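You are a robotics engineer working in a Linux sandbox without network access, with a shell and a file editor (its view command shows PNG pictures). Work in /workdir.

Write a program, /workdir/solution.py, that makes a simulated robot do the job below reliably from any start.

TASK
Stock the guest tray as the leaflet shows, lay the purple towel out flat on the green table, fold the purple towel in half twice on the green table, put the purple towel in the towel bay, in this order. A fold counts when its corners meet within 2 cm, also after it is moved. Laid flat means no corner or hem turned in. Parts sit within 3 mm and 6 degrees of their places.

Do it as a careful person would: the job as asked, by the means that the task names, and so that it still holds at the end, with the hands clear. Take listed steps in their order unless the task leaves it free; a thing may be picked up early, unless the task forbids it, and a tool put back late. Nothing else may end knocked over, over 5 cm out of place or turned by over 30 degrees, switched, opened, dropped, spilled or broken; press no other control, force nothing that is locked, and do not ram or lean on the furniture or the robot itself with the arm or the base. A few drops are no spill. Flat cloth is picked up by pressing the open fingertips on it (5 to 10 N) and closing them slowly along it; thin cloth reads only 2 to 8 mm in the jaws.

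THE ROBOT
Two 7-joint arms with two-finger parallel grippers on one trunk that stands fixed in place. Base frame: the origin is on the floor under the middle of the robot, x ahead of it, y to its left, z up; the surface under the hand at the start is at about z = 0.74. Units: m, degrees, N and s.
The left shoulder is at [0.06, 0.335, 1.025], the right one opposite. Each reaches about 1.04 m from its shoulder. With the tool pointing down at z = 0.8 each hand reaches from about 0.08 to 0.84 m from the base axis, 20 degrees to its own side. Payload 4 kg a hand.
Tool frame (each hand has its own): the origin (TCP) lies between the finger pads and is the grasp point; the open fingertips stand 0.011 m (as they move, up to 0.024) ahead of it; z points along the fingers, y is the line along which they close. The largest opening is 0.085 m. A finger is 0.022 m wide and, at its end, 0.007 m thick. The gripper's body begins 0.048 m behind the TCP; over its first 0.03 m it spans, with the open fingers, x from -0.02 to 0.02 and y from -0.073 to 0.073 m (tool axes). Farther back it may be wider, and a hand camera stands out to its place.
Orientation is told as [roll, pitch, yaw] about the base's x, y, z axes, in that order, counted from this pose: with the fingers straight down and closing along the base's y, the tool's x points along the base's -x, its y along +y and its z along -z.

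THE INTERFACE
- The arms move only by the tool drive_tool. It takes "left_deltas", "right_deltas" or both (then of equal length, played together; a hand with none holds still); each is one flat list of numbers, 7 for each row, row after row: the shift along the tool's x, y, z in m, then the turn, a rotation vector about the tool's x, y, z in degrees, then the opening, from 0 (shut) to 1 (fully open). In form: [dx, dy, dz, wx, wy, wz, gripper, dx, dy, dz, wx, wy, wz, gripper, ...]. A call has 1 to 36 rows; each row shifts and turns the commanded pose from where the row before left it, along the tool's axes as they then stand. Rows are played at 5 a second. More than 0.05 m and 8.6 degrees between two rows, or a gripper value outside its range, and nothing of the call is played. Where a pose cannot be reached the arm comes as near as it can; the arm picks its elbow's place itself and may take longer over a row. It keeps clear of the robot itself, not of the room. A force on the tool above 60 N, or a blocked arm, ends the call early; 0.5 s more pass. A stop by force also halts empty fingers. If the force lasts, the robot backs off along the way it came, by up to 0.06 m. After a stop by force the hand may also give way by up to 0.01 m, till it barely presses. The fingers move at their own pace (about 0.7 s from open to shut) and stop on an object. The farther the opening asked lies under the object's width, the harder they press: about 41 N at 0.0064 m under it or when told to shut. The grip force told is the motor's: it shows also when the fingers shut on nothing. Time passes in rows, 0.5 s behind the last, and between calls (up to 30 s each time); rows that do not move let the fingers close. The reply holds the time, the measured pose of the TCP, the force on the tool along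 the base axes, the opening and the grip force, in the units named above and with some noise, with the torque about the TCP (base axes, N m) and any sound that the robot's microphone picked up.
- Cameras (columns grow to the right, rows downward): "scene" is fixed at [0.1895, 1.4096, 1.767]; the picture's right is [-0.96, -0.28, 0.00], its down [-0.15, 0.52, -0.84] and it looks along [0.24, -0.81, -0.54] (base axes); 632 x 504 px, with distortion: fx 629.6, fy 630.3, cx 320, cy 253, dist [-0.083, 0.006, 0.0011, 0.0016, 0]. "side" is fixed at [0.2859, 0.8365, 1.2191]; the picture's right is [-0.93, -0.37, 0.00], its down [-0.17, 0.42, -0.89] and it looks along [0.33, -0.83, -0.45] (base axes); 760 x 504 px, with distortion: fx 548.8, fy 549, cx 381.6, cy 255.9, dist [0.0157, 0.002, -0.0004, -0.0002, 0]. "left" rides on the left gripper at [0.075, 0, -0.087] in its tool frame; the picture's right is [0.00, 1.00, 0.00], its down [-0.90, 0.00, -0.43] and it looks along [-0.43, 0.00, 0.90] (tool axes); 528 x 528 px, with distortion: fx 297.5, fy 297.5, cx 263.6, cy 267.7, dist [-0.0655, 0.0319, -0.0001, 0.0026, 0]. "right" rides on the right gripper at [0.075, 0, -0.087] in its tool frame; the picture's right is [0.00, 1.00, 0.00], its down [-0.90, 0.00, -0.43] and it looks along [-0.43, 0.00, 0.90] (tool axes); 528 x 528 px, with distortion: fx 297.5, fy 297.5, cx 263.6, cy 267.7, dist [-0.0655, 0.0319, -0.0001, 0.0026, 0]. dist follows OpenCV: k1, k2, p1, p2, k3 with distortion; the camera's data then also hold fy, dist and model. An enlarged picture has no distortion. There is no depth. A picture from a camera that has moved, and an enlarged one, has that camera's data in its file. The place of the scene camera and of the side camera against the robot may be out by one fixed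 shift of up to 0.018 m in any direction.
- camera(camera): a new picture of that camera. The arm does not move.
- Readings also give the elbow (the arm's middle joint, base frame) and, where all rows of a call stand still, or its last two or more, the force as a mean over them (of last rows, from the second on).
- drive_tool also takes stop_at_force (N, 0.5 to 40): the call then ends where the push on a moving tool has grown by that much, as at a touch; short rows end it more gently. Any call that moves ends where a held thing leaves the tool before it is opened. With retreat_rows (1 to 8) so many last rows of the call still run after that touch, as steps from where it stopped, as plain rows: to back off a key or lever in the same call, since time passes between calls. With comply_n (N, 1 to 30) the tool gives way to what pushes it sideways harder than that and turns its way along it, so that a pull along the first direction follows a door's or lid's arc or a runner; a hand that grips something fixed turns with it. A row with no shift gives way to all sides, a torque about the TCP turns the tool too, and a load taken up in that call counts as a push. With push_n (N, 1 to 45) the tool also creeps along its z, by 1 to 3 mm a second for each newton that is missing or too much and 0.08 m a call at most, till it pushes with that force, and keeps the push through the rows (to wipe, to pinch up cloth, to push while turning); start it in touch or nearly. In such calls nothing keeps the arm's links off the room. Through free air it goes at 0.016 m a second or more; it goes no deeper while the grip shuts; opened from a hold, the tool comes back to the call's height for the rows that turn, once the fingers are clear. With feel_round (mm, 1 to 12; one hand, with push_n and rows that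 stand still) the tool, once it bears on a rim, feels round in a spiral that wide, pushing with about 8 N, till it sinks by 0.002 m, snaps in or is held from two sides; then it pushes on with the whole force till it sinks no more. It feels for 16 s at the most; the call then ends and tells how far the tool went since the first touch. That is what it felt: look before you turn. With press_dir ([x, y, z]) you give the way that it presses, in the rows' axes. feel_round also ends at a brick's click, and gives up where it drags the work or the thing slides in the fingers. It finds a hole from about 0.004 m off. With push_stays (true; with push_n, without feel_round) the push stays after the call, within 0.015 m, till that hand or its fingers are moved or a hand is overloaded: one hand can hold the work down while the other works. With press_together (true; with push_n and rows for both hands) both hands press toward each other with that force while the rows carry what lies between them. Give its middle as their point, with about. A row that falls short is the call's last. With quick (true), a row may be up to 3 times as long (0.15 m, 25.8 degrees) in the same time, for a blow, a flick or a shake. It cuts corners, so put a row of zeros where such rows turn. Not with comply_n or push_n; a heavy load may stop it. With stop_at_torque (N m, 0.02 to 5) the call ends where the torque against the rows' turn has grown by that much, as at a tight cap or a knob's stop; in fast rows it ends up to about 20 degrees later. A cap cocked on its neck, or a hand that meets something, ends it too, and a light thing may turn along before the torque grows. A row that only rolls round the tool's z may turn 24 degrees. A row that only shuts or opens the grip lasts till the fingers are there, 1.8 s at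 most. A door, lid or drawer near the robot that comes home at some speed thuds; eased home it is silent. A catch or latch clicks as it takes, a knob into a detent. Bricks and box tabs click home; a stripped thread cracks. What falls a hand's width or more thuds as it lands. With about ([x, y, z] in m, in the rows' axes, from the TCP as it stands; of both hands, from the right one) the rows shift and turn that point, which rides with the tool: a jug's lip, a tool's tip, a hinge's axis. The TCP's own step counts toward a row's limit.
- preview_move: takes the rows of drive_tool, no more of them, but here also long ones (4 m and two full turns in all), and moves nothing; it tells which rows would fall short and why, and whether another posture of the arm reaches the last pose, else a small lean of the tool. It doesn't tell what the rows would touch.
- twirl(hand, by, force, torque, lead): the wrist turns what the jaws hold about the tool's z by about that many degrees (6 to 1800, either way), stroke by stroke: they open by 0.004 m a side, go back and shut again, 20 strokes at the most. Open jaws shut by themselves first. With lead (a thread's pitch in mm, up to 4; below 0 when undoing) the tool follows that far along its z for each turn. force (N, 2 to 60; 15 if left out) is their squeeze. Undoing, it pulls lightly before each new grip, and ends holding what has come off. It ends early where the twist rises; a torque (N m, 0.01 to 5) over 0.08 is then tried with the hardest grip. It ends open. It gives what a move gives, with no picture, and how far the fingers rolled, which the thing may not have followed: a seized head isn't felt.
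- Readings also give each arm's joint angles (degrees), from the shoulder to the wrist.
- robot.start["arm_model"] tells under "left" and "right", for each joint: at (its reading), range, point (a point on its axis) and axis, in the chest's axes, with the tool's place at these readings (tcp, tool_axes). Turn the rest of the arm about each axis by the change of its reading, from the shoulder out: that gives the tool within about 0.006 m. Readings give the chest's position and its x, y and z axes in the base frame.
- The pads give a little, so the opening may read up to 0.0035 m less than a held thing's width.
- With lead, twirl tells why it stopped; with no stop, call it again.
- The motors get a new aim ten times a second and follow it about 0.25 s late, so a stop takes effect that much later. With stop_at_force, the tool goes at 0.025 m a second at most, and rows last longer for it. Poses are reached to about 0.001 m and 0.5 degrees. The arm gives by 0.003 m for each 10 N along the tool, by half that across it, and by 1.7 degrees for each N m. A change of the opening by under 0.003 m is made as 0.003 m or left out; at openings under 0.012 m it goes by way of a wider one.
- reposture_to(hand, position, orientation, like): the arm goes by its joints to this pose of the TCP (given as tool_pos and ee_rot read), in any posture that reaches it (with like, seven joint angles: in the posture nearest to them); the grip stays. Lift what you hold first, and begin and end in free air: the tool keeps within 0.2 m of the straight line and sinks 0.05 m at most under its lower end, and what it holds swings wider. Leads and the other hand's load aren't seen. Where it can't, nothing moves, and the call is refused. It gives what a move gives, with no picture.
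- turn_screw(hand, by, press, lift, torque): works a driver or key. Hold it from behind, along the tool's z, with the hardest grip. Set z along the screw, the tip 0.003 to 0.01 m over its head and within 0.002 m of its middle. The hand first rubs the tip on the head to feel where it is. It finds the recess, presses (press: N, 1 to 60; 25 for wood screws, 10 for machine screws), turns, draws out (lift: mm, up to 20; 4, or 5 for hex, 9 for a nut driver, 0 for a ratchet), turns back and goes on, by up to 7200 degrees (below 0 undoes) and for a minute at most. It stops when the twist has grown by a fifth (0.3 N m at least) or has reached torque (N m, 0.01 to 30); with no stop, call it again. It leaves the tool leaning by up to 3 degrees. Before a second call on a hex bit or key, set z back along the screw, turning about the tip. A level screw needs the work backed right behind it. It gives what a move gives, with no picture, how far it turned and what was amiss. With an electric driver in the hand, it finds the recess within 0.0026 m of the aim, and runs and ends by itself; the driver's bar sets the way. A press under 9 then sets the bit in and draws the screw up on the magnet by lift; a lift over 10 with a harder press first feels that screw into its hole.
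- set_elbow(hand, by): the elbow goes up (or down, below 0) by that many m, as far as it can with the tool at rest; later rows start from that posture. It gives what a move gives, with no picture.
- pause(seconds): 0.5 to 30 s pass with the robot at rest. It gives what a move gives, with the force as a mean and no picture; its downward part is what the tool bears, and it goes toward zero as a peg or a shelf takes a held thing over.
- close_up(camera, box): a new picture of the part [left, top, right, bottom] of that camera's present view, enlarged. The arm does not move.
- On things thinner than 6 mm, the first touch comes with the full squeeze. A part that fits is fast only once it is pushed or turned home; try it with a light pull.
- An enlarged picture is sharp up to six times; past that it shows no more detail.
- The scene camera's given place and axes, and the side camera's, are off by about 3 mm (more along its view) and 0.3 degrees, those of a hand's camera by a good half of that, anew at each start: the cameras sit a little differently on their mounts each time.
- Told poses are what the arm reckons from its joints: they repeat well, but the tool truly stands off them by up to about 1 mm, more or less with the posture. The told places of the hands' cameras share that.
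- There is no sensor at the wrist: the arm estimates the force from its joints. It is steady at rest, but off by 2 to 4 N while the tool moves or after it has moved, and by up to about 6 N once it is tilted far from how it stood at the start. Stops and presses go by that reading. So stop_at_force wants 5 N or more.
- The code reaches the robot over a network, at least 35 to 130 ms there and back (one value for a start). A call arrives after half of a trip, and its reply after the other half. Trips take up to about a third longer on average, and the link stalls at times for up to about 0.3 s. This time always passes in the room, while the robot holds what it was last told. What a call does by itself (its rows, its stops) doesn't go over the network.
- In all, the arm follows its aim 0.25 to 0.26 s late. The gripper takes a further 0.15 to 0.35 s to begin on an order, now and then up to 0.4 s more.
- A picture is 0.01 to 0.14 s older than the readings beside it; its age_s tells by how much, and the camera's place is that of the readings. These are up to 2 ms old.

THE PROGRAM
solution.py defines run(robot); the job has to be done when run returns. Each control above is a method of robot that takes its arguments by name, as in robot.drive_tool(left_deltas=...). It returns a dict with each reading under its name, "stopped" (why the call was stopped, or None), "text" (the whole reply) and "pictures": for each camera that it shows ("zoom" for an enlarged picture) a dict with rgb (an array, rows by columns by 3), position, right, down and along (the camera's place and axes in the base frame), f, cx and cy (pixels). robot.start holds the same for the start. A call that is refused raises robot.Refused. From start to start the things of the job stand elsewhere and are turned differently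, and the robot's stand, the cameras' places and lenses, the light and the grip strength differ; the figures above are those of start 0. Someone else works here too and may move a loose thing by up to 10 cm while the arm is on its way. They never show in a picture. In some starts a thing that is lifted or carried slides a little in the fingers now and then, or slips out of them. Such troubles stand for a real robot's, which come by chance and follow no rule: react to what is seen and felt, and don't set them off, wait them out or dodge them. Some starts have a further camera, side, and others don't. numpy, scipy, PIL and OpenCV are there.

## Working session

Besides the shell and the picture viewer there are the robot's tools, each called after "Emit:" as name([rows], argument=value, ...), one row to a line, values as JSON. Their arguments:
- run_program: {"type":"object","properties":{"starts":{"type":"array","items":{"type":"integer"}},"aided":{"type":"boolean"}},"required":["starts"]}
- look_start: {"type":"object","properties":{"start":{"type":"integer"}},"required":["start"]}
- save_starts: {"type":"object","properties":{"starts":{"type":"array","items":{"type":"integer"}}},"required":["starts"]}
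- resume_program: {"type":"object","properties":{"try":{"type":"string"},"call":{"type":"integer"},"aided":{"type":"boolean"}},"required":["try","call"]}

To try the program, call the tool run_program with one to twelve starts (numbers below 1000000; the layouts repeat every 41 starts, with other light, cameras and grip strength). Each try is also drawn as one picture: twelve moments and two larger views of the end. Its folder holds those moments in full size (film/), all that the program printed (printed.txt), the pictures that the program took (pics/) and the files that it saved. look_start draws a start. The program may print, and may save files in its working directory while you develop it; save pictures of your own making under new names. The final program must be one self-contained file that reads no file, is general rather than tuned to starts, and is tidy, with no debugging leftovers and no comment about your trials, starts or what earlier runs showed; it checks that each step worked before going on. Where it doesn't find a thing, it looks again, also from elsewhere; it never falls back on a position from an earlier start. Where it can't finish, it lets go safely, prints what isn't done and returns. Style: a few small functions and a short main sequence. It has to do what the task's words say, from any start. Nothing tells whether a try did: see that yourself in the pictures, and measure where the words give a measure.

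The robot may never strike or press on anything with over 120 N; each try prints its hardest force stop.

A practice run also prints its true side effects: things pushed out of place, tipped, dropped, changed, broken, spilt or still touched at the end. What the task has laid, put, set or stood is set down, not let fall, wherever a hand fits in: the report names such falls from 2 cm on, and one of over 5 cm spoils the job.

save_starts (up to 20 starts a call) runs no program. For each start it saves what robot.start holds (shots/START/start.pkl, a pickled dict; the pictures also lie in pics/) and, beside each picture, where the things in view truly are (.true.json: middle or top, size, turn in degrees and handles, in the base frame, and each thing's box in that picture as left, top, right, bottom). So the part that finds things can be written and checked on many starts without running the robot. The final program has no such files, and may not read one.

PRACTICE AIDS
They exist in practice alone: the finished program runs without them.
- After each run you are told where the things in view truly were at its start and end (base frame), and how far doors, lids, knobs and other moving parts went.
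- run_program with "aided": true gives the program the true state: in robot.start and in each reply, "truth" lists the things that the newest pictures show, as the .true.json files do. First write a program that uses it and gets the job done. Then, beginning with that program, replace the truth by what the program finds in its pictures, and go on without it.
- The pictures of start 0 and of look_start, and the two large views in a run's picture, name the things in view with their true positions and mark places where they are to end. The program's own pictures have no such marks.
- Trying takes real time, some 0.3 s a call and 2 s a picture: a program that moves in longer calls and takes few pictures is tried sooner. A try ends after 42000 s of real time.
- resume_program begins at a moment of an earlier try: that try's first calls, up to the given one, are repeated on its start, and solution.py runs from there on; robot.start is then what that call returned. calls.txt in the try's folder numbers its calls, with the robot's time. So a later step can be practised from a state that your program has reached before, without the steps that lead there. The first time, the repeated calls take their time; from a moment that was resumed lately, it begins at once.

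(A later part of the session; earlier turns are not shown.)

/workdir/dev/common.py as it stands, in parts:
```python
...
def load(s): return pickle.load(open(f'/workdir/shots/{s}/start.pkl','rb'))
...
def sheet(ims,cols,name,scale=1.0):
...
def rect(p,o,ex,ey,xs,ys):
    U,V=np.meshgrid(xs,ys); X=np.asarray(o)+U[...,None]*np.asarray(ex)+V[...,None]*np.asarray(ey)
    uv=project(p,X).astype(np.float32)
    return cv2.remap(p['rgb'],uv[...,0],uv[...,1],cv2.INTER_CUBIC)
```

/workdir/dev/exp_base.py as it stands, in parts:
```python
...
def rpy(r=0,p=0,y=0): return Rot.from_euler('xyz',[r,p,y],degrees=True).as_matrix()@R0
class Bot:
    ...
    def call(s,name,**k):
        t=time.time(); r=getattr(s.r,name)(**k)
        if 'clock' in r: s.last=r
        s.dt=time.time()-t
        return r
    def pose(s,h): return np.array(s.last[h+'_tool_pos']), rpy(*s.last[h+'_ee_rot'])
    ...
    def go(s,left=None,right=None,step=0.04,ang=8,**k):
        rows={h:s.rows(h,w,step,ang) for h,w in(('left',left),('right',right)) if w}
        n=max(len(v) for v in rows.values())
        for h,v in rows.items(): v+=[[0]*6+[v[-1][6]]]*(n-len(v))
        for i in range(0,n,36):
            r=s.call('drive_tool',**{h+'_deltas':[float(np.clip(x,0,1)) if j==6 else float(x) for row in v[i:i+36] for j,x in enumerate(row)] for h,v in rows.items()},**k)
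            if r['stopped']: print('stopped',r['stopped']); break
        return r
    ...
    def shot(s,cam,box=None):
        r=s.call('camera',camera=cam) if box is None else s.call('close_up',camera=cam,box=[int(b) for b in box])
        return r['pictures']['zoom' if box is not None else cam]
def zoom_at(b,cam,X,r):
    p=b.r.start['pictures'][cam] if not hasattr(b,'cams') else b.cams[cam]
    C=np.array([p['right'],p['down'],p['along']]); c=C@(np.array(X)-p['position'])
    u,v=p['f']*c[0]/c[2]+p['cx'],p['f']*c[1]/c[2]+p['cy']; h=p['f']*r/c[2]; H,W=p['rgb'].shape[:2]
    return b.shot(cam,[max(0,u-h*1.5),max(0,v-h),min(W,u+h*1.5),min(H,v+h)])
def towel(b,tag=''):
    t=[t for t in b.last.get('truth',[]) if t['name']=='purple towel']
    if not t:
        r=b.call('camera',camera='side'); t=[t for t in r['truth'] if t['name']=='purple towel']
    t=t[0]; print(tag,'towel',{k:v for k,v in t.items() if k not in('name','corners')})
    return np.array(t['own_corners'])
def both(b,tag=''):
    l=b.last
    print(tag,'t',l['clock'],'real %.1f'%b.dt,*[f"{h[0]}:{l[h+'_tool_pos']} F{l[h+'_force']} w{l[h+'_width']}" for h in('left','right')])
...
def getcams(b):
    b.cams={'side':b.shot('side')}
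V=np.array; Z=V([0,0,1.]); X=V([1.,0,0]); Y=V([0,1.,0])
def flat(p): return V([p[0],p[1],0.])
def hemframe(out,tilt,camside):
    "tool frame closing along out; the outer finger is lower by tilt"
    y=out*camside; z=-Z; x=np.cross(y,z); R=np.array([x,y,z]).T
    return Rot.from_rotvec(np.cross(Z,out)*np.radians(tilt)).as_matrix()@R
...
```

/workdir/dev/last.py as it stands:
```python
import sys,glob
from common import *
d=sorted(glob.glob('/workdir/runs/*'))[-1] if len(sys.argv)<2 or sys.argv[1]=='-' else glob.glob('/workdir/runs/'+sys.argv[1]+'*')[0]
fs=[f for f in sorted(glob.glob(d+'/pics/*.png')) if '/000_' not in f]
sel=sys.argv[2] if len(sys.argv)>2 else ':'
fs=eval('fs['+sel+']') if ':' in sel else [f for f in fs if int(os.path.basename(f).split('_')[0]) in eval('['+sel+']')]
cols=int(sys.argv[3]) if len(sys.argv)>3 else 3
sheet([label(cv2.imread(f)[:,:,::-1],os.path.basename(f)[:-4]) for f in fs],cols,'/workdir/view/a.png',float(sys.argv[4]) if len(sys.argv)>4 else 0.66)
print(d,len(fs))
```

Emit:
resume_program(try="009_start0", call=43, aided=true)

```text
start 0: the program ran to its end; ended at 88 s after 19 calls; force stops 0; side effects: guest towel is still touched; picture: runs/010_start0/film.png
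truly, at the start (base frame, m): guest tray middle [0.596, -0.404, 0.753], turned 20.0 degrees; green rinsing cup middle [0.565, 0.404, 0.784], turned -92.0 degrees; green cup lid middle [0.408, 0.394, 0.761], turned 3.0 degrees; shampoo bottle middle [0.641, 0.286, 0.79], turned -92.0 degrees; body wash bottle middle [0.571, 0.289, 0.79], turned -92.0 degrees; white soap dish middle [0.366, 0.254, 0.755], turned 50.0 degrees; yellow soap bar middle [0.492, 0.306, 0.759], turned -92.0 degrees; toothbrush box middle [0.651, 0.421, 0.827], turned -92.0 degrees; toothbrush box middle [0.649, 0.361, 0.827], turned -92.0 degrees; purple towel middle [0.604, 0.005, 0.754], its own corners [[0.731, 0.129, 0.743], [0.484, 0.175, 0.744], [0.489, -0.117, 0.743], [0.687, -0.168, 0.758]], 62% lying open; green table top [0.72, 0.0, 0.74], turned -90.0 degrees; towel bay top [0.619, -0.47, 0.745], turned 20.0 degrees; grey parts board middle [0.529, 0.35, 0.753], turned -92.0 degrees; leaflet middle [0.874, 0.087, 0.873], turned -105.0 degrees
truly, at the end (base frame, m): guest tray middle [0.596, -0.404, 0.753], turned 20.0 degrees; green rinsing cup middle [0.565, 0.404, 0.784], turned -92.0 degrees; green cup lid middle [0.408, 0.394, 0.761], turned 3.0 degrees; shampoo bottle middle [0.641, 0.286, 0.79], turned -92.0 degrees; body wash bottle middle [0.571, 0.289, 0.79], turned -92.0 degrees; white soap dish middle [0.366, 0.254, 0.755], turned 50.0 degrees; yellow soap bar middle [0.492, 0.306, 0.759], turned -92.0 degrees; toothbrush box middle [0.651, 0.421, 0.827], turned -92.0 degrees; toothbrush box middle [0.649, 0.361, 0.827], turned -92.0 degrees; purple towel middle [0.634, -0.496, 0.768], its own corners [[0.583, -0.571, 0.803], [0.568, -0.543, 0.819], [0.585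, -0.56, 0.787], [0.574, -0.559, 0.794]], 20% lying open; green table top [0.72, 0.0, 0.74], turned -90.0 degrees; towel bay top [0.619, -0.47, 0.745], turned 20.0 degrees; grey parts board middle [0.529, 0.35, 0.753], turned -92.0 degrees
 towel {'centre': [0.471, -0.066, 0.752], 'top_z': 0.779, 'own_corners': [[0.388, -0.151, 0.746], [0.391, -0.133, 0.761], [0.395, -0.134, 0.743], [0.39, -0.135, 0.748]], 'lies_open': 0.28}
above t 70.3 real 14.4 l:[0.4518, 0.2487, 1.0] F[1.3, 0.2, 0.7] w0.0516 r:[0.464, -0.124, 0.7756] F[-0.2, 0.2, -0.1] w0.066
pinched t 73.7 real 33.1 l:[0.4517, 0.2489, 1.0] F[1.1, 0.3, 0.6] w0.0516 r:[0.465, -0.0916, 0.7757] F[-0.1, -1.9, 4.8] w0.0116
 towel {'centre': [0.471, -0.055, 0.756], 'top_z': 0.806, 'own_corners': [[0.402, -0.124, 0.774], [0.404, -0.07, 0.806], [0.413, -0.127, 0.748], [0.399, -0.115, 0.774]], 'lies_open': 0.23}
up t 76.7 real 32.0 l:[0.4518, 0.2491, 0.9999] F[1.2, 0.2, 0.8] w0.0516 r:[0.465, -0.0308, 0.9579] F[-0.8, -1.7, -1.9] w0.0112
 towel {'centre': [0.47, -0.03, 0.897], 'top_z': 0.979, 'own_corners': [[0.396, -0.052, 0.958], [0.405, 0.006, 0.978], [0.409, -0.067, 0.934], [0.395, -0.049, 0.952]], 'lies_open': 0.09}
over t 81.8 real 16.4 l:[0.4518, 0.2491, 0.9999] F[0.4, 0.5, 0.4] w0.0516 r:[0.5973, -0.4141, 0.9039] F[-0.3, -0.5, 1.0] w0.0108
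 towel {'centre': [0.601, -0.41, 0.842], 'top_z': 0.923, 'own_corners': [[0.536, -0.452, 0.908], [0.531, -0.39, 0.919], [0.561, -0.47, 0.881], [0.539, -0.458, 0.896]], 'lies_open': 0.1}
laid t 84.6 real 27.7 l:[0.4517, 0.2491, 1.0] F[0.5, 0.6, 0.3] w0.0516 r:[0.6316, -0.5027, 0.7968] F[-1.3, -0.4, 1.9] w0.0108
 towel {'centre': [0.632, -0.49, 0.767], 'top_z': 0.818, 'own_corners': [[0.572, -0.542, 0.799], [0.566, -0.479, 0.814], [0.596, -0.556, 0.781], [0.579, -0.552, 0.79]], 'lies_open': 0.19}
released t 87.4 real 22.9 l:[0.4518, 0.2491, 1.0] F[0.5, 0.6, 0.4] w0.0516 r:[0.6312, -0.5056, 0.8081] F[0.4, -2.0, -0.4] w0.0592
 towel {'centre': [0.634, -0.496, 0.768], 'top_z': 0.82, 'own_corners': [[0.584, -0.572, 0.801], [0.569, -0.545, 0.819], [0.585, -0.561, 0.787], [0.574, -0.56, 0.794]], 'lies_open': 0.21}
```

```bash
cd /workdir; cd dev; python3 last.py - -10: 4 0.6
```

```text
/workdir/runs/010_start0 10
```

View /workdir/view/a.png

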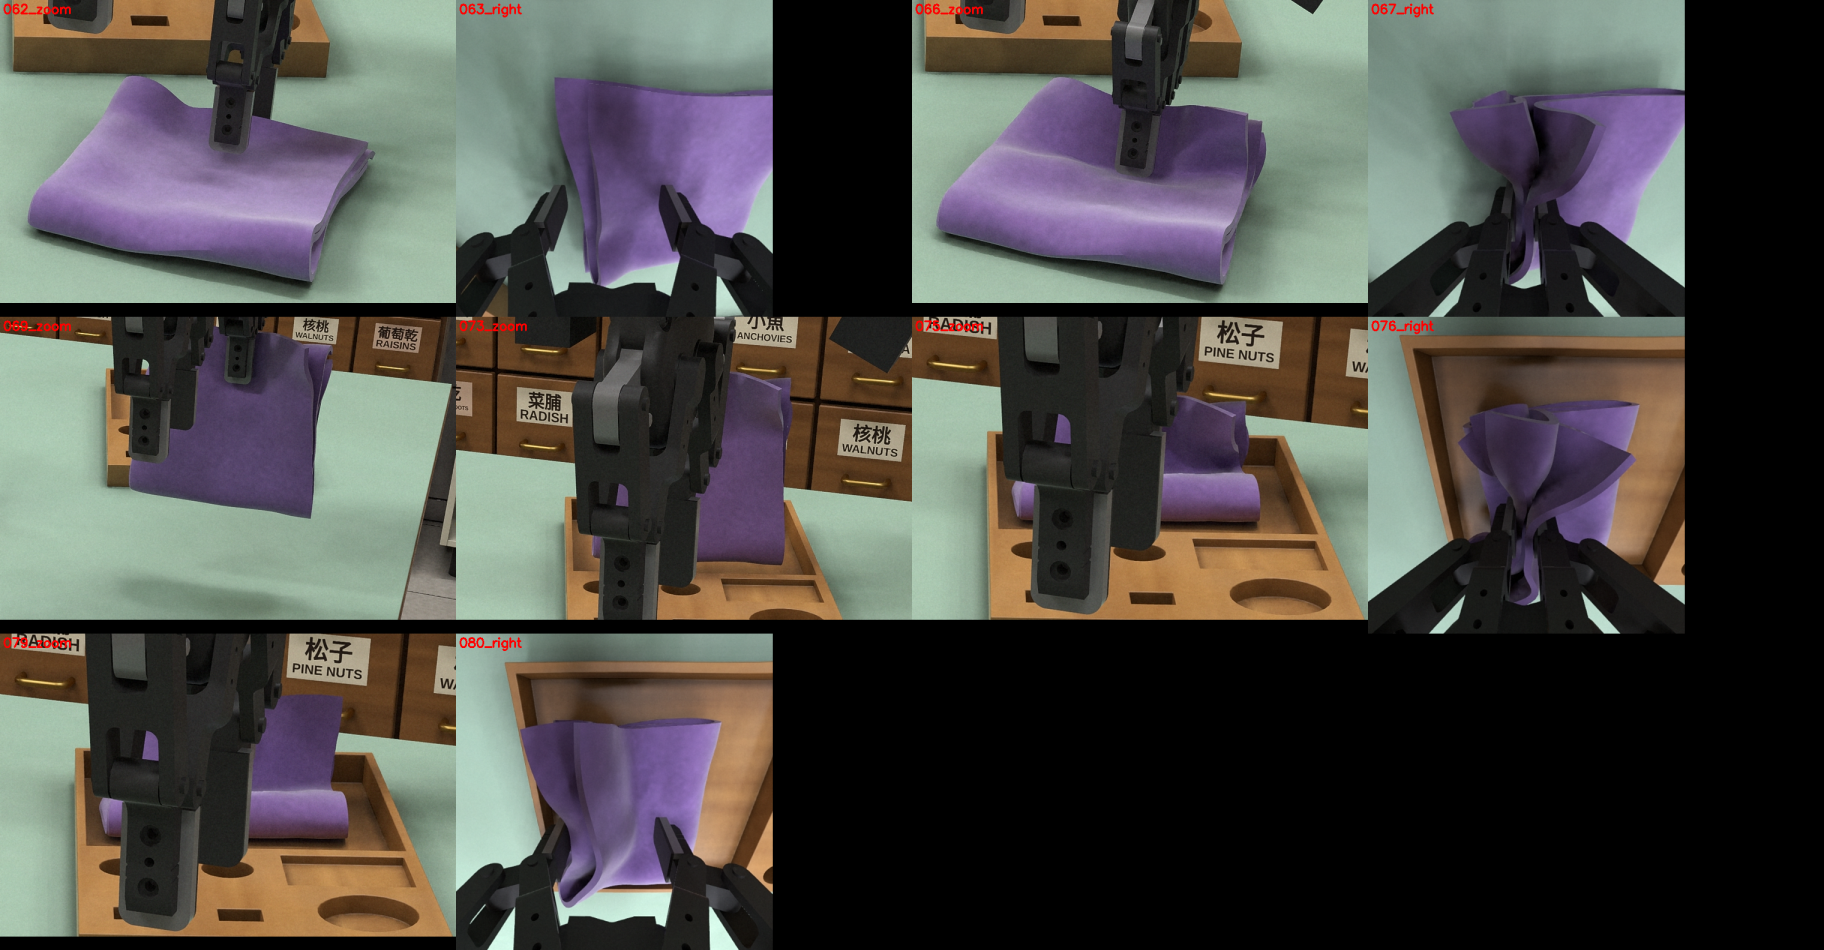

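```bash
cd /workdir; tail -8 runs/010_start0/calls.txt; cat > dev/e7.py <<'E'
def run(robot):
    b=Bot(robot); getcams(b); b.grip['right']=0
    a=np.radians(20); out=V([np.sin(a),-np.cos(a),0]); R=hemframe(out,0,-1); c=V([0.619,-0.47,0]); e=c+out*0.035
    r=b.go(right=[(e+0.797*Z,R,0.7,3),(e+0.90*Z+0.02*out,R)],step=0.02); both(b,'released'); print(r['stopped'],[l for l in r['text'].split('\n') if not l.startswith(('left_','right_','chest'))])
    b.go(right=[(e+0.90*Z+0.02*out,R)],step=0.02); both(b,'up')
    b.shot('right'); towel(b)
E
cat dev/exp_base.py dev/e7.py > solution.py
```

```text
55 81.8 s drive_tool
56 81.9 s close_up
57 84.6 s drive_tool
58 84.7 s close_up
59 84.9 s camera
60 87.4 s drive_tool
61 87.5 s close_up
62 87.7 s camera
```

Emit:
resume_program(try="010_start0", call=59, aided=true)

```text
start 0: the program ran to its end; ended at 89 s after 4 calls; force stops 0; side effects: guest towel is still touched; picture: runs/011_start0/film.png
truly, at the start (base frame, m): guest tray middle [0.596, -0.404, 0.753], turned 20.0 degrees; green rinsing cup middle [0.565, 0.404, 0.784], turned -92.0 degrees; green cup lid middle [0.408, 0.394, 0.761], turned 3.0 degrees; shampoo bottle middle [0.641, 0.286, 0.79], turned -92.0 degrees; body wash bottle middle [0.571, 0.289, 0.79], turned -92.0 degrees; white soap dish middle [0.366, 0.254, 0.755], turned 50.0 degrees; yellow soap bar middle [0.492, 0.306, 0.759], turned -92.0 degrees; toothbrush box middle [0.651, 0.421, 0.827], turned -92.0 degrees; toothbrush box middle [0.649, 0.361, 0.827], turned -92.0 degrees; purple towel middle [0.604, 0.005, 0.754], its own corners [[0.731, 0.129, 0.743], [0.484, 0.175, 0.744], [0.489, -0.117, 0.743], [0.687, -0.168, 0.758]], 62% lying open; green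 table top [0.72, 0.0, 0.74], turned -90.0 degrees; towel bay top [0.619, -0.47, 0.745], turned 20.0 degrees; grey parts board middle [0.529, 0.35, 0.753], turned -92.0 degrees; leaflet middle [0.874, 0.087, 0.873], turned -105.0 degrees
truly, at the end (base frame, m): guest tray middle [0.596, -0.404, 0.753], turned 20.0 degrees; green rinsing cup middle [0.565, 0.404, 0.784], turned -92.0 degrees; green cup lid middle [0.408, 0.394, 0.761], turned 3.0 degrees; shampoo bottle middle [0.641, 0.286, 0.79], turned -92.0 degrees; body wash bottle middle [0.571, 0.289, 0.79], turned -92.0 degrees; white soap dish middle [0.366, 0.254, 0.755], turned 50.0 degrees; yellow soap bar middle [0.492, 0.306, 0.759], turned -92.0 degrees; toothbrush box middle [0.651, 0.421, 0.827], turned -92.0 degrees; toothbrush box middle [0.649, 0.361, 0.827], turned -92.0 degrees; purple towel middle [0.635, -0.497, 0.767], its own corners [[0.6, -0.58, 0.778], [0.582, -0.566, 0.797], [0.59, -0.566, 0.771], [0.581, -0.568, 0.775]], 21% lying open; green table top [0.72, 0.0, 0.74], turned -90.0 degrees; towel bay top [0.619, -0.47, 0.745], turned 20.0 degrees; grey parts board middle [0.529, 0.35, 0.753], turned -92.0 degrees
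released t 88.0 real 28.3 l:[0.4518, 0.249, 1.0] F[0.5, 0.7, 0.3] w0.0516 r:[0.6308, -0.5077, 0.8123] F[-0.2, 0.0, 0.9] w0.0592
None ['clock: 88.0', 'right hand out of reach, approached as far as the arm can: row 5 (row 5: joint 7 at its end (1 is at the shoulder); short by 0.018 m and 1.0 degrees)', "right joints allow a turn about the tool's z of: [350.0, 0.0]"]
up t 88.8 real 6.1 l:[0.4517, 0.249, 1.0001] F[0.5, 0.7, 0.4] w0.0516 r:[0.6298, -0.5113, 0.8203] F[-2.4, -0.3, -0.9] w0.0592
 towel {'centre': [0.634, -0.497, 0.768], 'top_z': 0.817, 'own_corners': [[0.596, -0.578, 0.786], [0.575, -0.558, 0.809], [0.589, -0.564, 0.778], [0.577, -0.567, 0.781]], 'lies_open': 0.21}
```

```bash
cd /workdir; cd dev; python3 last.py - -1: 1 0.8
```

```text
/workdir/runs/011_start0 1
```

View /workdir/view/a.png

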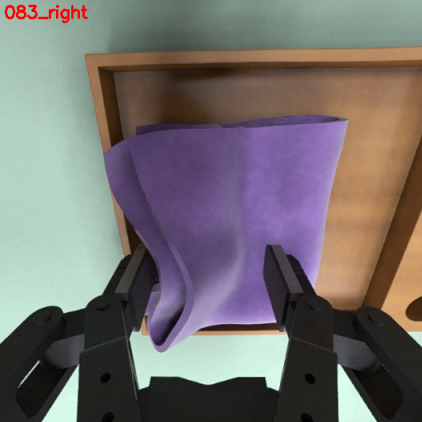

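```bash
cd /workdir; cat > dev/e8.py <<'E'
def run(robot):
    b=Bot(robot); getcams(b); T=b.r.start['truth']; pics={}
    def keep(n,p): p['pose']=b.pose('left'); pics[n]=p
    R=rpy(0,0,-90)
    b.go(right=[([0.55,-0.40,0.90],R)],left=[([0.42,0.45,0.93],rpy(0,0,20))])
    p0=b.pose('right')[0]
    def step(d,tag,n=1):
        b.call('drive_tool',right_deltas=[*map(float,R.T@V(d)/n),0,0,0,1]*n); step.c=step.c+V(d)
        print(tag,'cmd',np.round(step.c*1e3,1),'err',np.round((b.pose('right')[0]-p0-step.c)*1e3,1),b.last['right_ee_rot'],b.last['right_force'])
    step.c=np.zeros(3)
    for i in range(6): step([0.0004,0,0],'x+')
    for i in range(7): step([-0.0004,0,0],'x-')
    for i in range(5): step([0,0.0004,0],'y+')
    for i in range(6): step([0,-0.0004,0],'y-')
    step([0,0,-0.01],'down'); step([0,0,-0.01],'down'); step([0.0005,0,-0.005],'down x+'); step([0,0.0005,-0.005],'down y+'); step([0,0,-0.01],'down slow',5); step([-0.0005,0,-0.005],'down x-'); step([0,-0.0005,-0.005],'down y-')
    step([0,0,0.02],'up'); step([0,0,-0.02],'down'); step([0.02,0,0.02],'upx'); step([-0.02,0,0],'x');step([0,0,-0.02],'down')
    step([0,0.02,0.02],'upy'); step([0,-0.02,0],'y');step([0,0,-0.02],'down'); step([0,0,-0.02],'down',10)
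    b.go(right=[([0.5,-0.45,1.0],R)])
    keep('hand_a',zoom_at(b,'side',V([0.42,0.45,1.02]),0.13))
    b.go(left=[([0.42,0.45,0.93],rpy(0,0,110))]); keep('hand_b',zoom_at(b,'side',V([0.42,0.45,1.02]),0.13))
    b.go(left=[([0.42,0.45,0.93],rpy(0,0,110),0.3)]); keep('hand_c',zoom_at(b,'side',V([0.42,0.45,1.02]),0.13))
    R=rpy(0,0,0)
    for name,z,w,yaw in (('green cup lid',0.787,0.008,20),('yellow soap bar',0.772,0.060,-2),('green rinsing cup',0.815,0.054,90),('body wash bottle',0.832,0.016,0),('white soap dish',0.768,0.072,140)):
        c=V([t for t in T if t['name']==name][0]['centre']); R=rpy(0,0,yaw); g=min(1,(w+0.024)/0.085)
        b.go(left=[(flat(c)+0.95*Z,R,g),(flat(c)+(z+0.06)*Z,R)]); keep(name+' top',b.shot('left',[132,130,396,394]))
        b.go(left=[(flat(c)+z*Z,R),(flat(c)+z*Z,R,w/0.085,1)],step=0.02); print(name,b.last['left_width'],b.last['left_grip_force'],b.last['left_force'])
        b.go(left=[(flat(c)+0.97*Z,R),([0.42,0.55,1.05],R)]); print(name,b.last['left_width'],b.last['left_grip_force'])
        keep(name+' held',b.shot('left')); keep(name+' side',zoom_at(b,'side',V([0.42,0.55,1.02]),0.05))
        b.go(left=[(flat(c)+0.97*Z,R),(flat(c)+(z+0.02)*Z,R),(flat(c)+z*Z,R,None,3),(flat(c)+z*Z,R,g,1),(flat(c)+0.95*Z,R)])
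    pickle.dump(pics,open('e8.pkl','wb'))
E
cat dev/exp_base.py dev/e8.py > solution.py
```

```text
(no output)
```

Emit:
run_program(starts=[0], aided=true)

```text
start 0: the program ran to its end; ended at 125 s after 83 calls; force stops 0; side effects: none; picture: runs/012_start0/film.png
truly, at the start (base frame, m): guest tray middle [0.596, -0.404, 0.753], turned 20.0 degrees; green rinsing cup middle [0.565, 0.404, 0.784], turned -92.0 degrees; green cup lid middle [0.408, 0.394, 0.761], turned 3.0 degrees; shampoo bottle middle [0.641, 0.286, 0.79], turned -92.0 degrees; body wash bottle middle [0.571, 0.289, 0.79], turned -92.0 degrees; white soap dish middle [0.366, 0.254, 0.755], turned 50.0 degrees; yellow soap bar middle [0.492, 0.306, 0.759], turned -92.0 degrees; toothbrush box middle [0.651, 0.421, 0.827], turned -92.0 degrees; toothbrush box middle [0.649, 0.361, 0.827], turned -92.0 degrees; purple towel middle [0.604, 0.005, 0.754], its own corners [[0.731, 0.129, 0.743], [0.484, 0.175, 0.744], [0.489, -0.117, 0.743], [0.687, -0.168, 0.758]], 62% lying open; green table top [0.72, 0.0, 0.74], turned -90.0 degrees; towel bay top [0.619, -0.47, 0.745], turned 20.0 degrees; grey parts board middle [0.529, 0.35, 0.753], turned -92.0 degrees; leaflet middle [0.874, 0.087, 0.873], turned -105.0 degrees
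truly, at the end (base frame, m): guest tray middle [0.596, -0.404, 0.753], turned 20.0 degrees; green rinsing cup middle [0.565, 0.403, 0.784], turned -92.0 degrees; green cup lid middle [0.408, 0.394, 0.761], turned 3.0 degrees; shampoo bottle middle [0.641, 0.286, 0.79], turned -92.0 degrees; body wash bottle middle [0.572, 0.288, 0.79], turned -91.0 degrees; white soap dish middle [0.364, 0.253, 0.755], turned 50.0 degrees; yellow soap bar middle [0.493, 0.305, 0.759], turned -92.0 degrees; toothbrush box middle [0.651, 0.421, 0.827], turned -92.0 degrees; toothbrush box middle [0.649, 0.361, 0.827], turned -92.0 degrees; purple towel middle [0.604, 0.005, 0.754], its own corners [[0.731, 0.129, 0.743], [0.484, 0.175, 0.744], [0.489, -0.117, 0.743], [0.687, -0.168, 0.758]], 62% lying open; green table top [0.72, 0.0, 0.74], turned -90.0 degrees; towel bay top [0.619, -0.47, 0.745], turned 20.0 degrees; grey parts board middle [0.529, 0.35, 0.753], turned -92.0 degrees
0.5]
y+ cmd [-0.4  0.8  0. ] err [0.6 0.5 0.9] [-0.2, 0.0, -89.8] [-0.4, 1.1, -0.6]
y+ cmd [-0.4  1.2  0. ] err [0.5 0.1 0.8] [-0.3, 0.0, -89.8] [-0.4, 1.1, -0.5]
y+ cmd [-0.4  1.6  0. ] err [0.3 0.8 0.9] [-0.3, 0.0, -89.8] [-1.3, 0.0, 1.1]
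y+ cmd [-0.4  2.   0. ] err [0.3 0.3 1. ] [-0.2, 0.0, -89.8] [-1.3, 0.0, 1.0]
y- cmd [-0.4  1.6  0. ] err [0.3 0.7 0.9] [-0.3, 0.0, -89.8] [-1.2, 0.1, 1.0]
y- cmd [-0.4  1.2  0. ] err [0.3 1.1 0.9] [-0.3, 0.0, -89.8] [-1.3, 0.1, 1.0]
y- cmd [-0.4  0.8  0. ] err [0.5 0.5 1. ] [-0.3, 0.0, -89.8] [0.2, -1.9, 0.5]
y- cmd [-0.4  0.4  0. ] err [0.5 1.  0.9] [-0.3, 0.0, -89.8] [0.3, -1.9, 0.5]
y- cmd [-0.4  0.   0. ] err [0.5 1.4 1. ] [-0.3, 0.0, -89.8] [0.2, -1.9, 0.6]
y- cmd [-0.4 -0.4  0. ] err [0.7 0.7 0.9] [-0.3, 0.0, -89.8] [-2.0, -0.5, -0.2]
down cmd [ -0.4  -0.4 -10. ] err [0.1 0.6 0.4] [-0.3, 0.0, -89.8] [0.0, -0.2, 0.6]
down cmd [ -0.4  -0.4 -20. ] err [0.7 0.6 0.9] [-0.3, 0.0, -89.8] [0.1, -0.2, 1.5]
down x+ cmd [  0.1  -0.4 -25. ] err [0.3 0.7 0.4] [-0.3, 0.0, -89.8] [-0.5, 0.5, 1.1]
down y+ cmd [  0.1   0.1 -30. ] err [0.1 1.1 0.3] [-0.3, 0.0, -89.8] [-0.3, 0.1, -1.4]
down slow cmd [  0.1   0.1 -40. ] err [0.3 0.5 0.6] [-0.3, 0.0, -89.8] [-0.2, 0.5, 1.3]
down x- cmd [ -0.4   0.1 -45. ] err [0.4 0.3 0.7] [-0.3, 0.0, -89.8] [-1.3, -0.5, 0.2]
down y- cmd [ -0.4  -0.4 -50. ] err [ 0.5  0.9 -0. ] [-0.3, 0.0, -89.8] [-1.7, -0.7, 0.1]
up cmd [ -0.4  -0.4 -30. ] err [0.6 0.9 0.8] [-0.2, 0.0, -89.8] [-1.7, 0.0, -0.2]
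down cmd [ -0.4  -0.4 -50. ] err [0.3 0.4 1. ] [-0.3, 0.0, -89.8] [-1.1, 1.1, 0.3]
upx cmd [ 19.6  -0.4 -30. ] err [0.5 0.8 0.2] [-0.3, 0.1, -89.8] [-2.1, -0.5, 0.7]
x cmd [ -0.4  -0.4 -30. ] err [0.2 0.5 0.2] [-0.2, 0.0, -89.8] [-0.6, -0.9, 0.7]
down cmd [ -0.4  -0.4 -50. ] err [0.8 1.  0.2] [-0.3, 0.0, -89.8] [-1.3, 0.7, 0.6]
upy cmd [ -0.4  19.6 -30. ] err [-0.3  0.1  0.5] [-0.2, -0.1, -89.8] [-0.1, -2.2, -0.6]
y cmd [ -0.4  -0.4 -30. ] err [0.7 0.7 0.2] [-0.3, 0.1, -89.8] [-0.8, -0.9, -0.5]
down cmd [ -0.4  -0.4 -50. ] err [0.2 0.6 0.2] [-0.1, 0.0, -89.8] [-0.2, 1.1, 0.5]
down cmd [ -0.4  -0.4 -70. ] err [0.1 0.8 0.3] [-0.2, 0.0, -89.8] [-1.2, -0.2, 0.2]
green cup lid 0.0156 28.3 [0.7, 0.6, 1.4]
green cup lid 0.0156 27.7
yellow soap bar 0.062 19.0 [0.1, 0.4, 3.8]
yellow soap bar 0.062 19.1
green rinsing cup 0.056 19.6 [1.5, 0.7, 2.0]
green rinsing cup 0.056 19.7
body wash bottle 0.0296 40.9 [1.0, 0.5, 1.8]
body wash bottle 0.0296 41.0
white soap dish 0.0748 19.3 [4.0, 0.0, 1.3]
white soap dish 0.0748 19.0
```

```bash
cd /workdir; d=$(ls -d runs/* | tail -1); head -26 $d/printed.txt; cd dev; python3 last.py - 1: 4 0.6
```

```text
x+ cmd [0.4 0.  0. ] err [0.  0.3 1. ] [-0.2, 0.0, -89.8] [-1.5, -1.1, -0.8]
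x+ cmd [0.8 0.  0. ] err [0.5 0.7 1. ] [-0.3, 0.0, -89.8] [-2.2, -0.8, -0.5]
x+ cmd [1.2 0.  0. ] err [0.1 0.7 1. ] [-0.3, 0.0, -89.8] [-2.3, -0.8, -0.4]
x+ cmd [1.6 0.  0. ] err [-0.3  0.7  1. ] [-0.3, 0.0, -89.8] [-2.4, -0.9, -0.5]
x+ cmd [2. 0. 0.] err [0.4 1.1 0.7] [-0.3, 0.0, -89.8] [-1.7, 1.7, 0.0]
x+ cmd [2.4 0.  0. ] err [0.1 1.  0.8] [-0.3, 0.0, -89.8] [-1.6, 1.7, -0.1]
x- cmd [2. 0. 0.] err [0.5 1.  0.8] [-0.3, 0.0, -89.8] [-1.7, 1.7, -0.1]
x- cmd [1.6 0.  0. ] err [0.9 1.  0.8] [-0.3, 0.0, -89.8] [-1.7, 1.8, -0.2]
x- cmd [1.2 0.  0. ] err [0.4 0.6 1. ] [-0.2, 0.0, -89.8] [-1.9, 0.1, 0.0]
x- cmd [0.8 0.  0. ] err [0.7 0.6 0.9] [-0.3, 0.0, -89.8] [-1.9, 0.2, 0.1]
x- cmd [0.4 0.  0. ] err [1.1 0.6 0.9] [-0.3, 0.0, -89.8] [-2.0, 0.2, 0.1]
x- cmd [0. 0. 0.] err [0.3 0.4 0.9] [-0.2, 0.0, -89.8] [0.0, 1.3, 0.1]
x- cmd [-0.4  0.   0. ] err [0.6 0.4 0.8] [-0.3, 0.0, -89.8] [0.1, 1.3, 0.1]
y+ cmd [-0.4  0.4  0. ] err [0.6 1.  0.8] [-0.3, 0.0, -89.8] [-0.4, 1.1, -0.5]
y+ cmd [-0.4  0.8  0. ] err [0.6 0.5 0.9] [-0.2, 0.0, -89.8] [-0.4, 1.1, -0.6]
y+ cmd [-0.4  1.2  0. ] err [0.5 0.1 0.8] [-0.3, 0.0, -89.8] [-0.4, 1.1, -0.5]
y+ cmd [-0.4  1.6  0. ] err [0.3 0.8 0.9] [-0.3, 0.0, -89.8] [-1.3, 0.0, 1.1]
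y+ cmd [-0.4  2.   0. ] err [0.3 0.3 1. ] [-0.2, 0.0, -89.8] [-1.3, 0.0, 1.0]
y- cmd [-0.4  1.6  0. ] err [0.3 0.7 0.9] [-0.3, 0.0, -89.8] [-1.2, 0.1, 1.0]
y- cmd [-0.4  1.2  0. ] err [0.3 1.1 0.9] [-0.3, 0.0, -89.8] [-1.3, 0.1, 1.0]
y- cmd [-0.4  0.8  0. ] err [0.5 0.5 1. ] [-0.3, 0.0, -89.8] [0.2, -1.9, 0.5]
y- cmd [-0.4  0.4  0. ] err [0.5 1.  0.9] [-0.3, 0.0, -89.8] [0.3, -1.9, 0.5]
y- cmd [-0.4  0.   0. ] err [0.5 1.4 1. ] [-0.3, 0.0, -89.8] [0.2, -1.9, 0.6]
y- cmd [-0.4 -0.4  0. ] err [0.7 0.7 0.9] [-0.3, 0.0, -89.8] [-2.0, -0.5, -0.2]
down cmd [ -0.4  -0.4 -10. ] err [0.1 0.6 0.4] [-0.3, 0.0, -89.8] [0.0, -0.2, 0.6]
down cmd [ -0.4  -0.4 -20. ] err [0.7 0.6 0.9] [-0.3, 0.0, -89.8] [0.1, -0.2, 1.5]
/workdir/runs/012_start0 18
```

View /workdir/view/a.png

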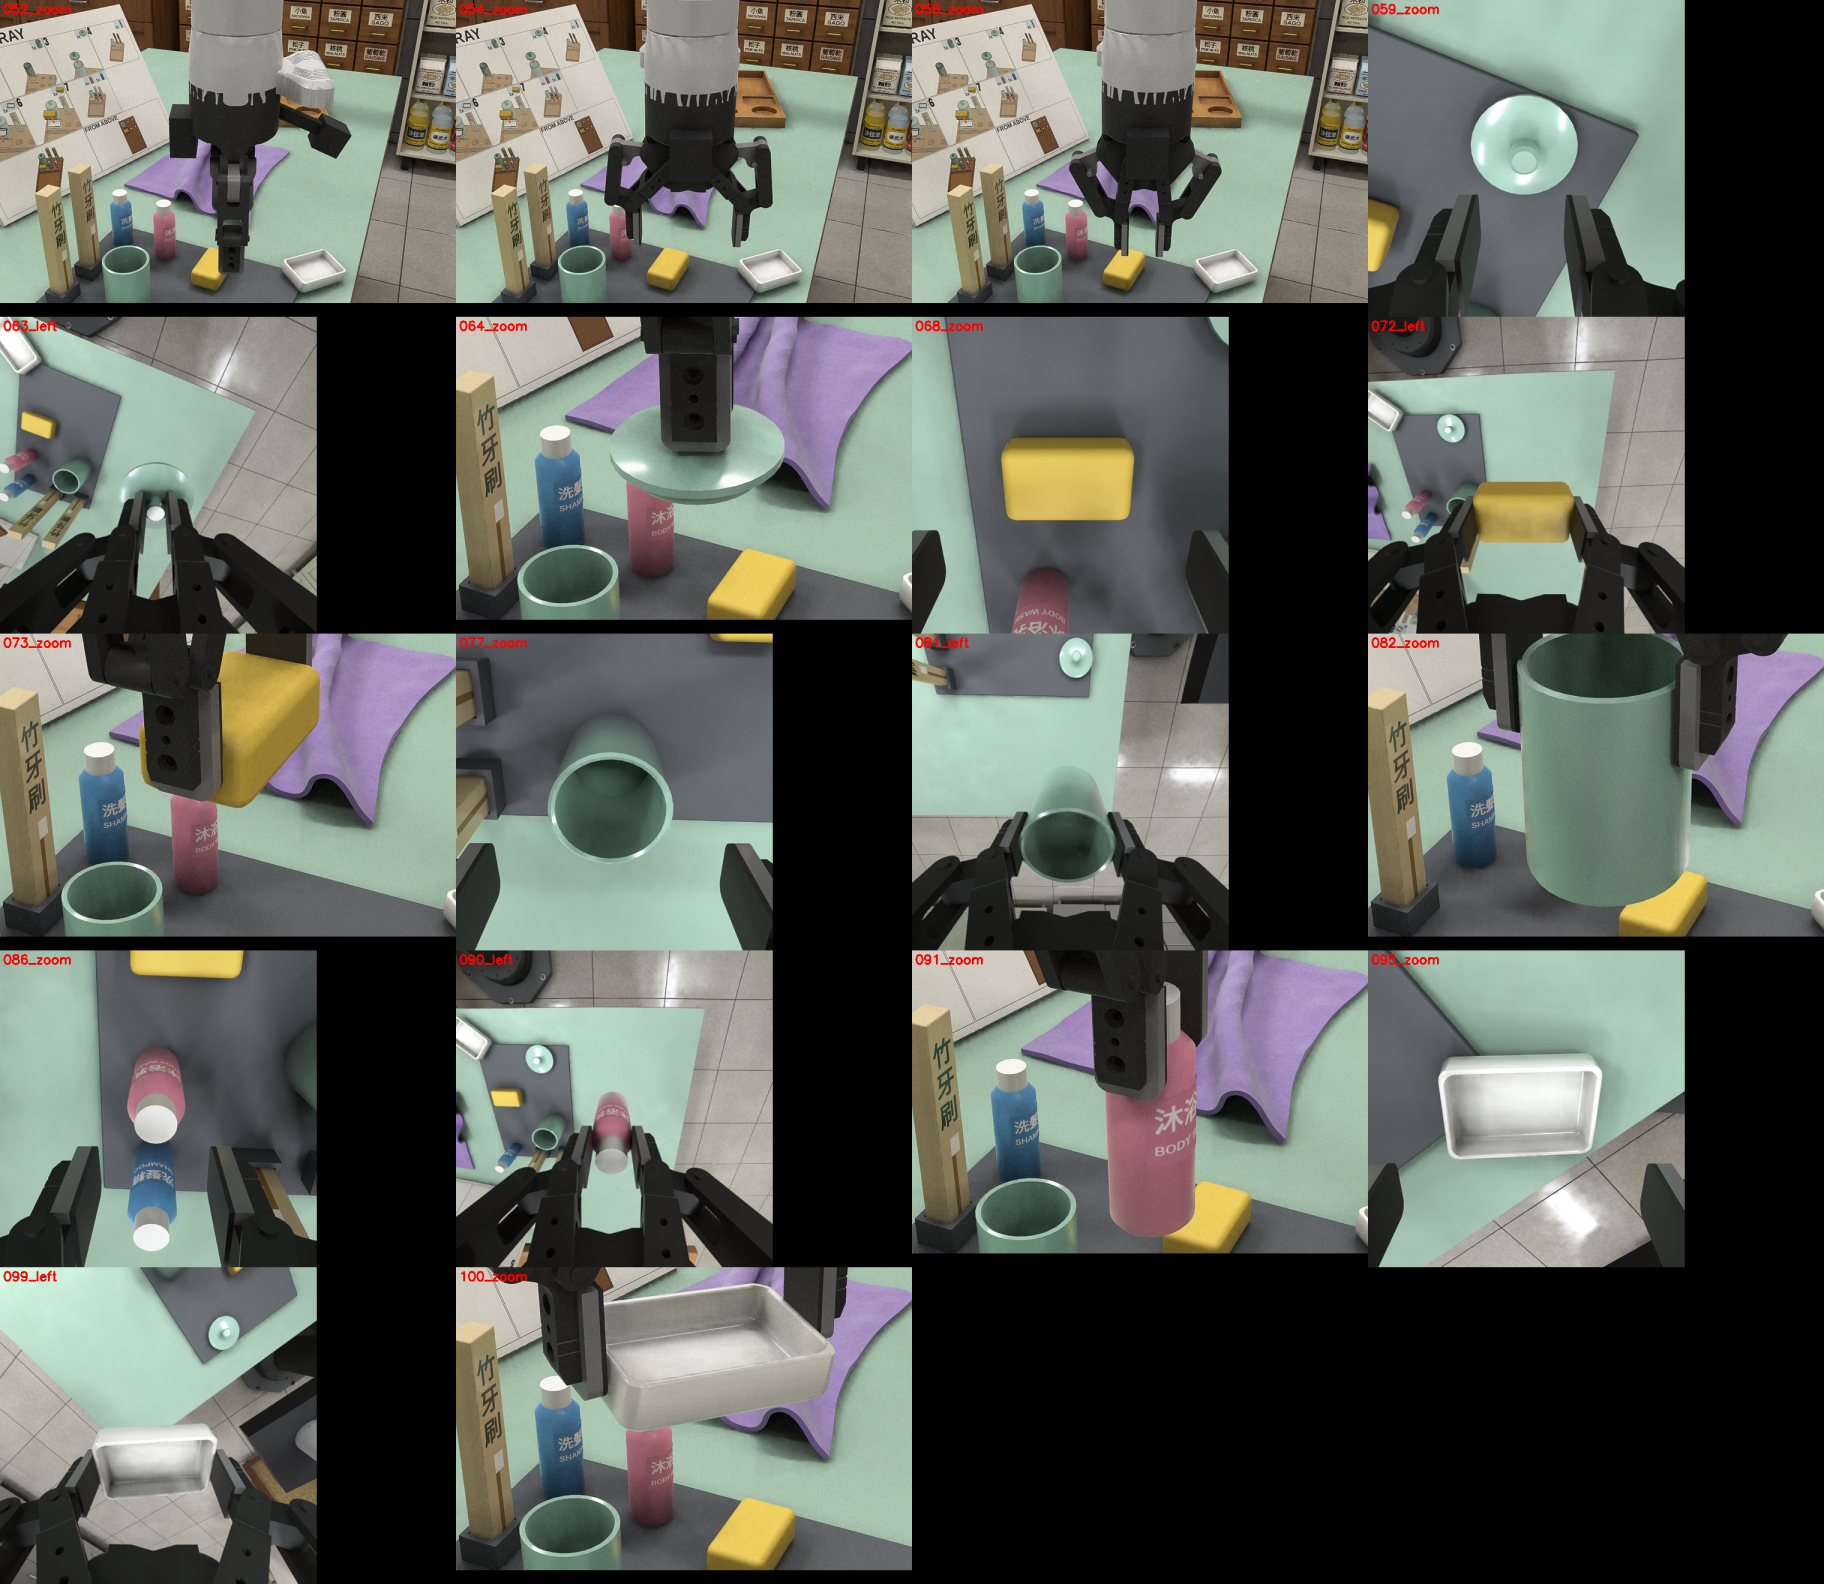

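```bash
cd /workdir/dev; cat >> common.py <<'E'
def grid(im,xs,ys,step):
    im=np.ascontiguousarray(im)
    for g in np.arange(np.ceil(min(xs)/step),max(xs)/step)*step:
        x=int(np.argmin(abs(xs-g))); im[::4,x]=(255,255,0); cv2.putText(im,'%d'%round(g*1000),(x,12),0,0.4,(255,0,0),1)
    for g in np.arange(np.ceil(min(ys)/step),max(ys)/step)*step:
        y=int(np.argmin(abs(ys-g))); im[y,::4]=(255,255,0); cv2.putText(im,'%d'%round(g*1000),(0,y),0,0.4,(255,0,0),1)
    return im
E
python3 -c "
from common import *
P=pickle.load(open('../runs/012_start0/e8.pkl','rb'))
ims=[]
for n,ax in (('hand_a',0),('hand_b',1),('hand_c',1)):
    p=P[n]; t,R=p['pose']; xs=np.arange(-.11,.12,.0004); ys=np.arange(-.2,.04,.0004)
    ims.append(grid(rect(p,t,R[:,ax],R[:,2],xs,ys),xs,ys,.02))
for n in ('green cup lid','body wash bottle','green rinsing cup'):
    p=P[n+' side']; t,R=p['pose']; xs=np.arange(-.055,.055,.0002); ys=np.arange(-.025,.095,.0002)
    ims.append(grid(rect(p,t,-np.array(p['right']),R[:,2],xs,ys),xs,ys,.01))
sheet(ims,3,'../view/a.png')
"
```

```text
(no output)
```

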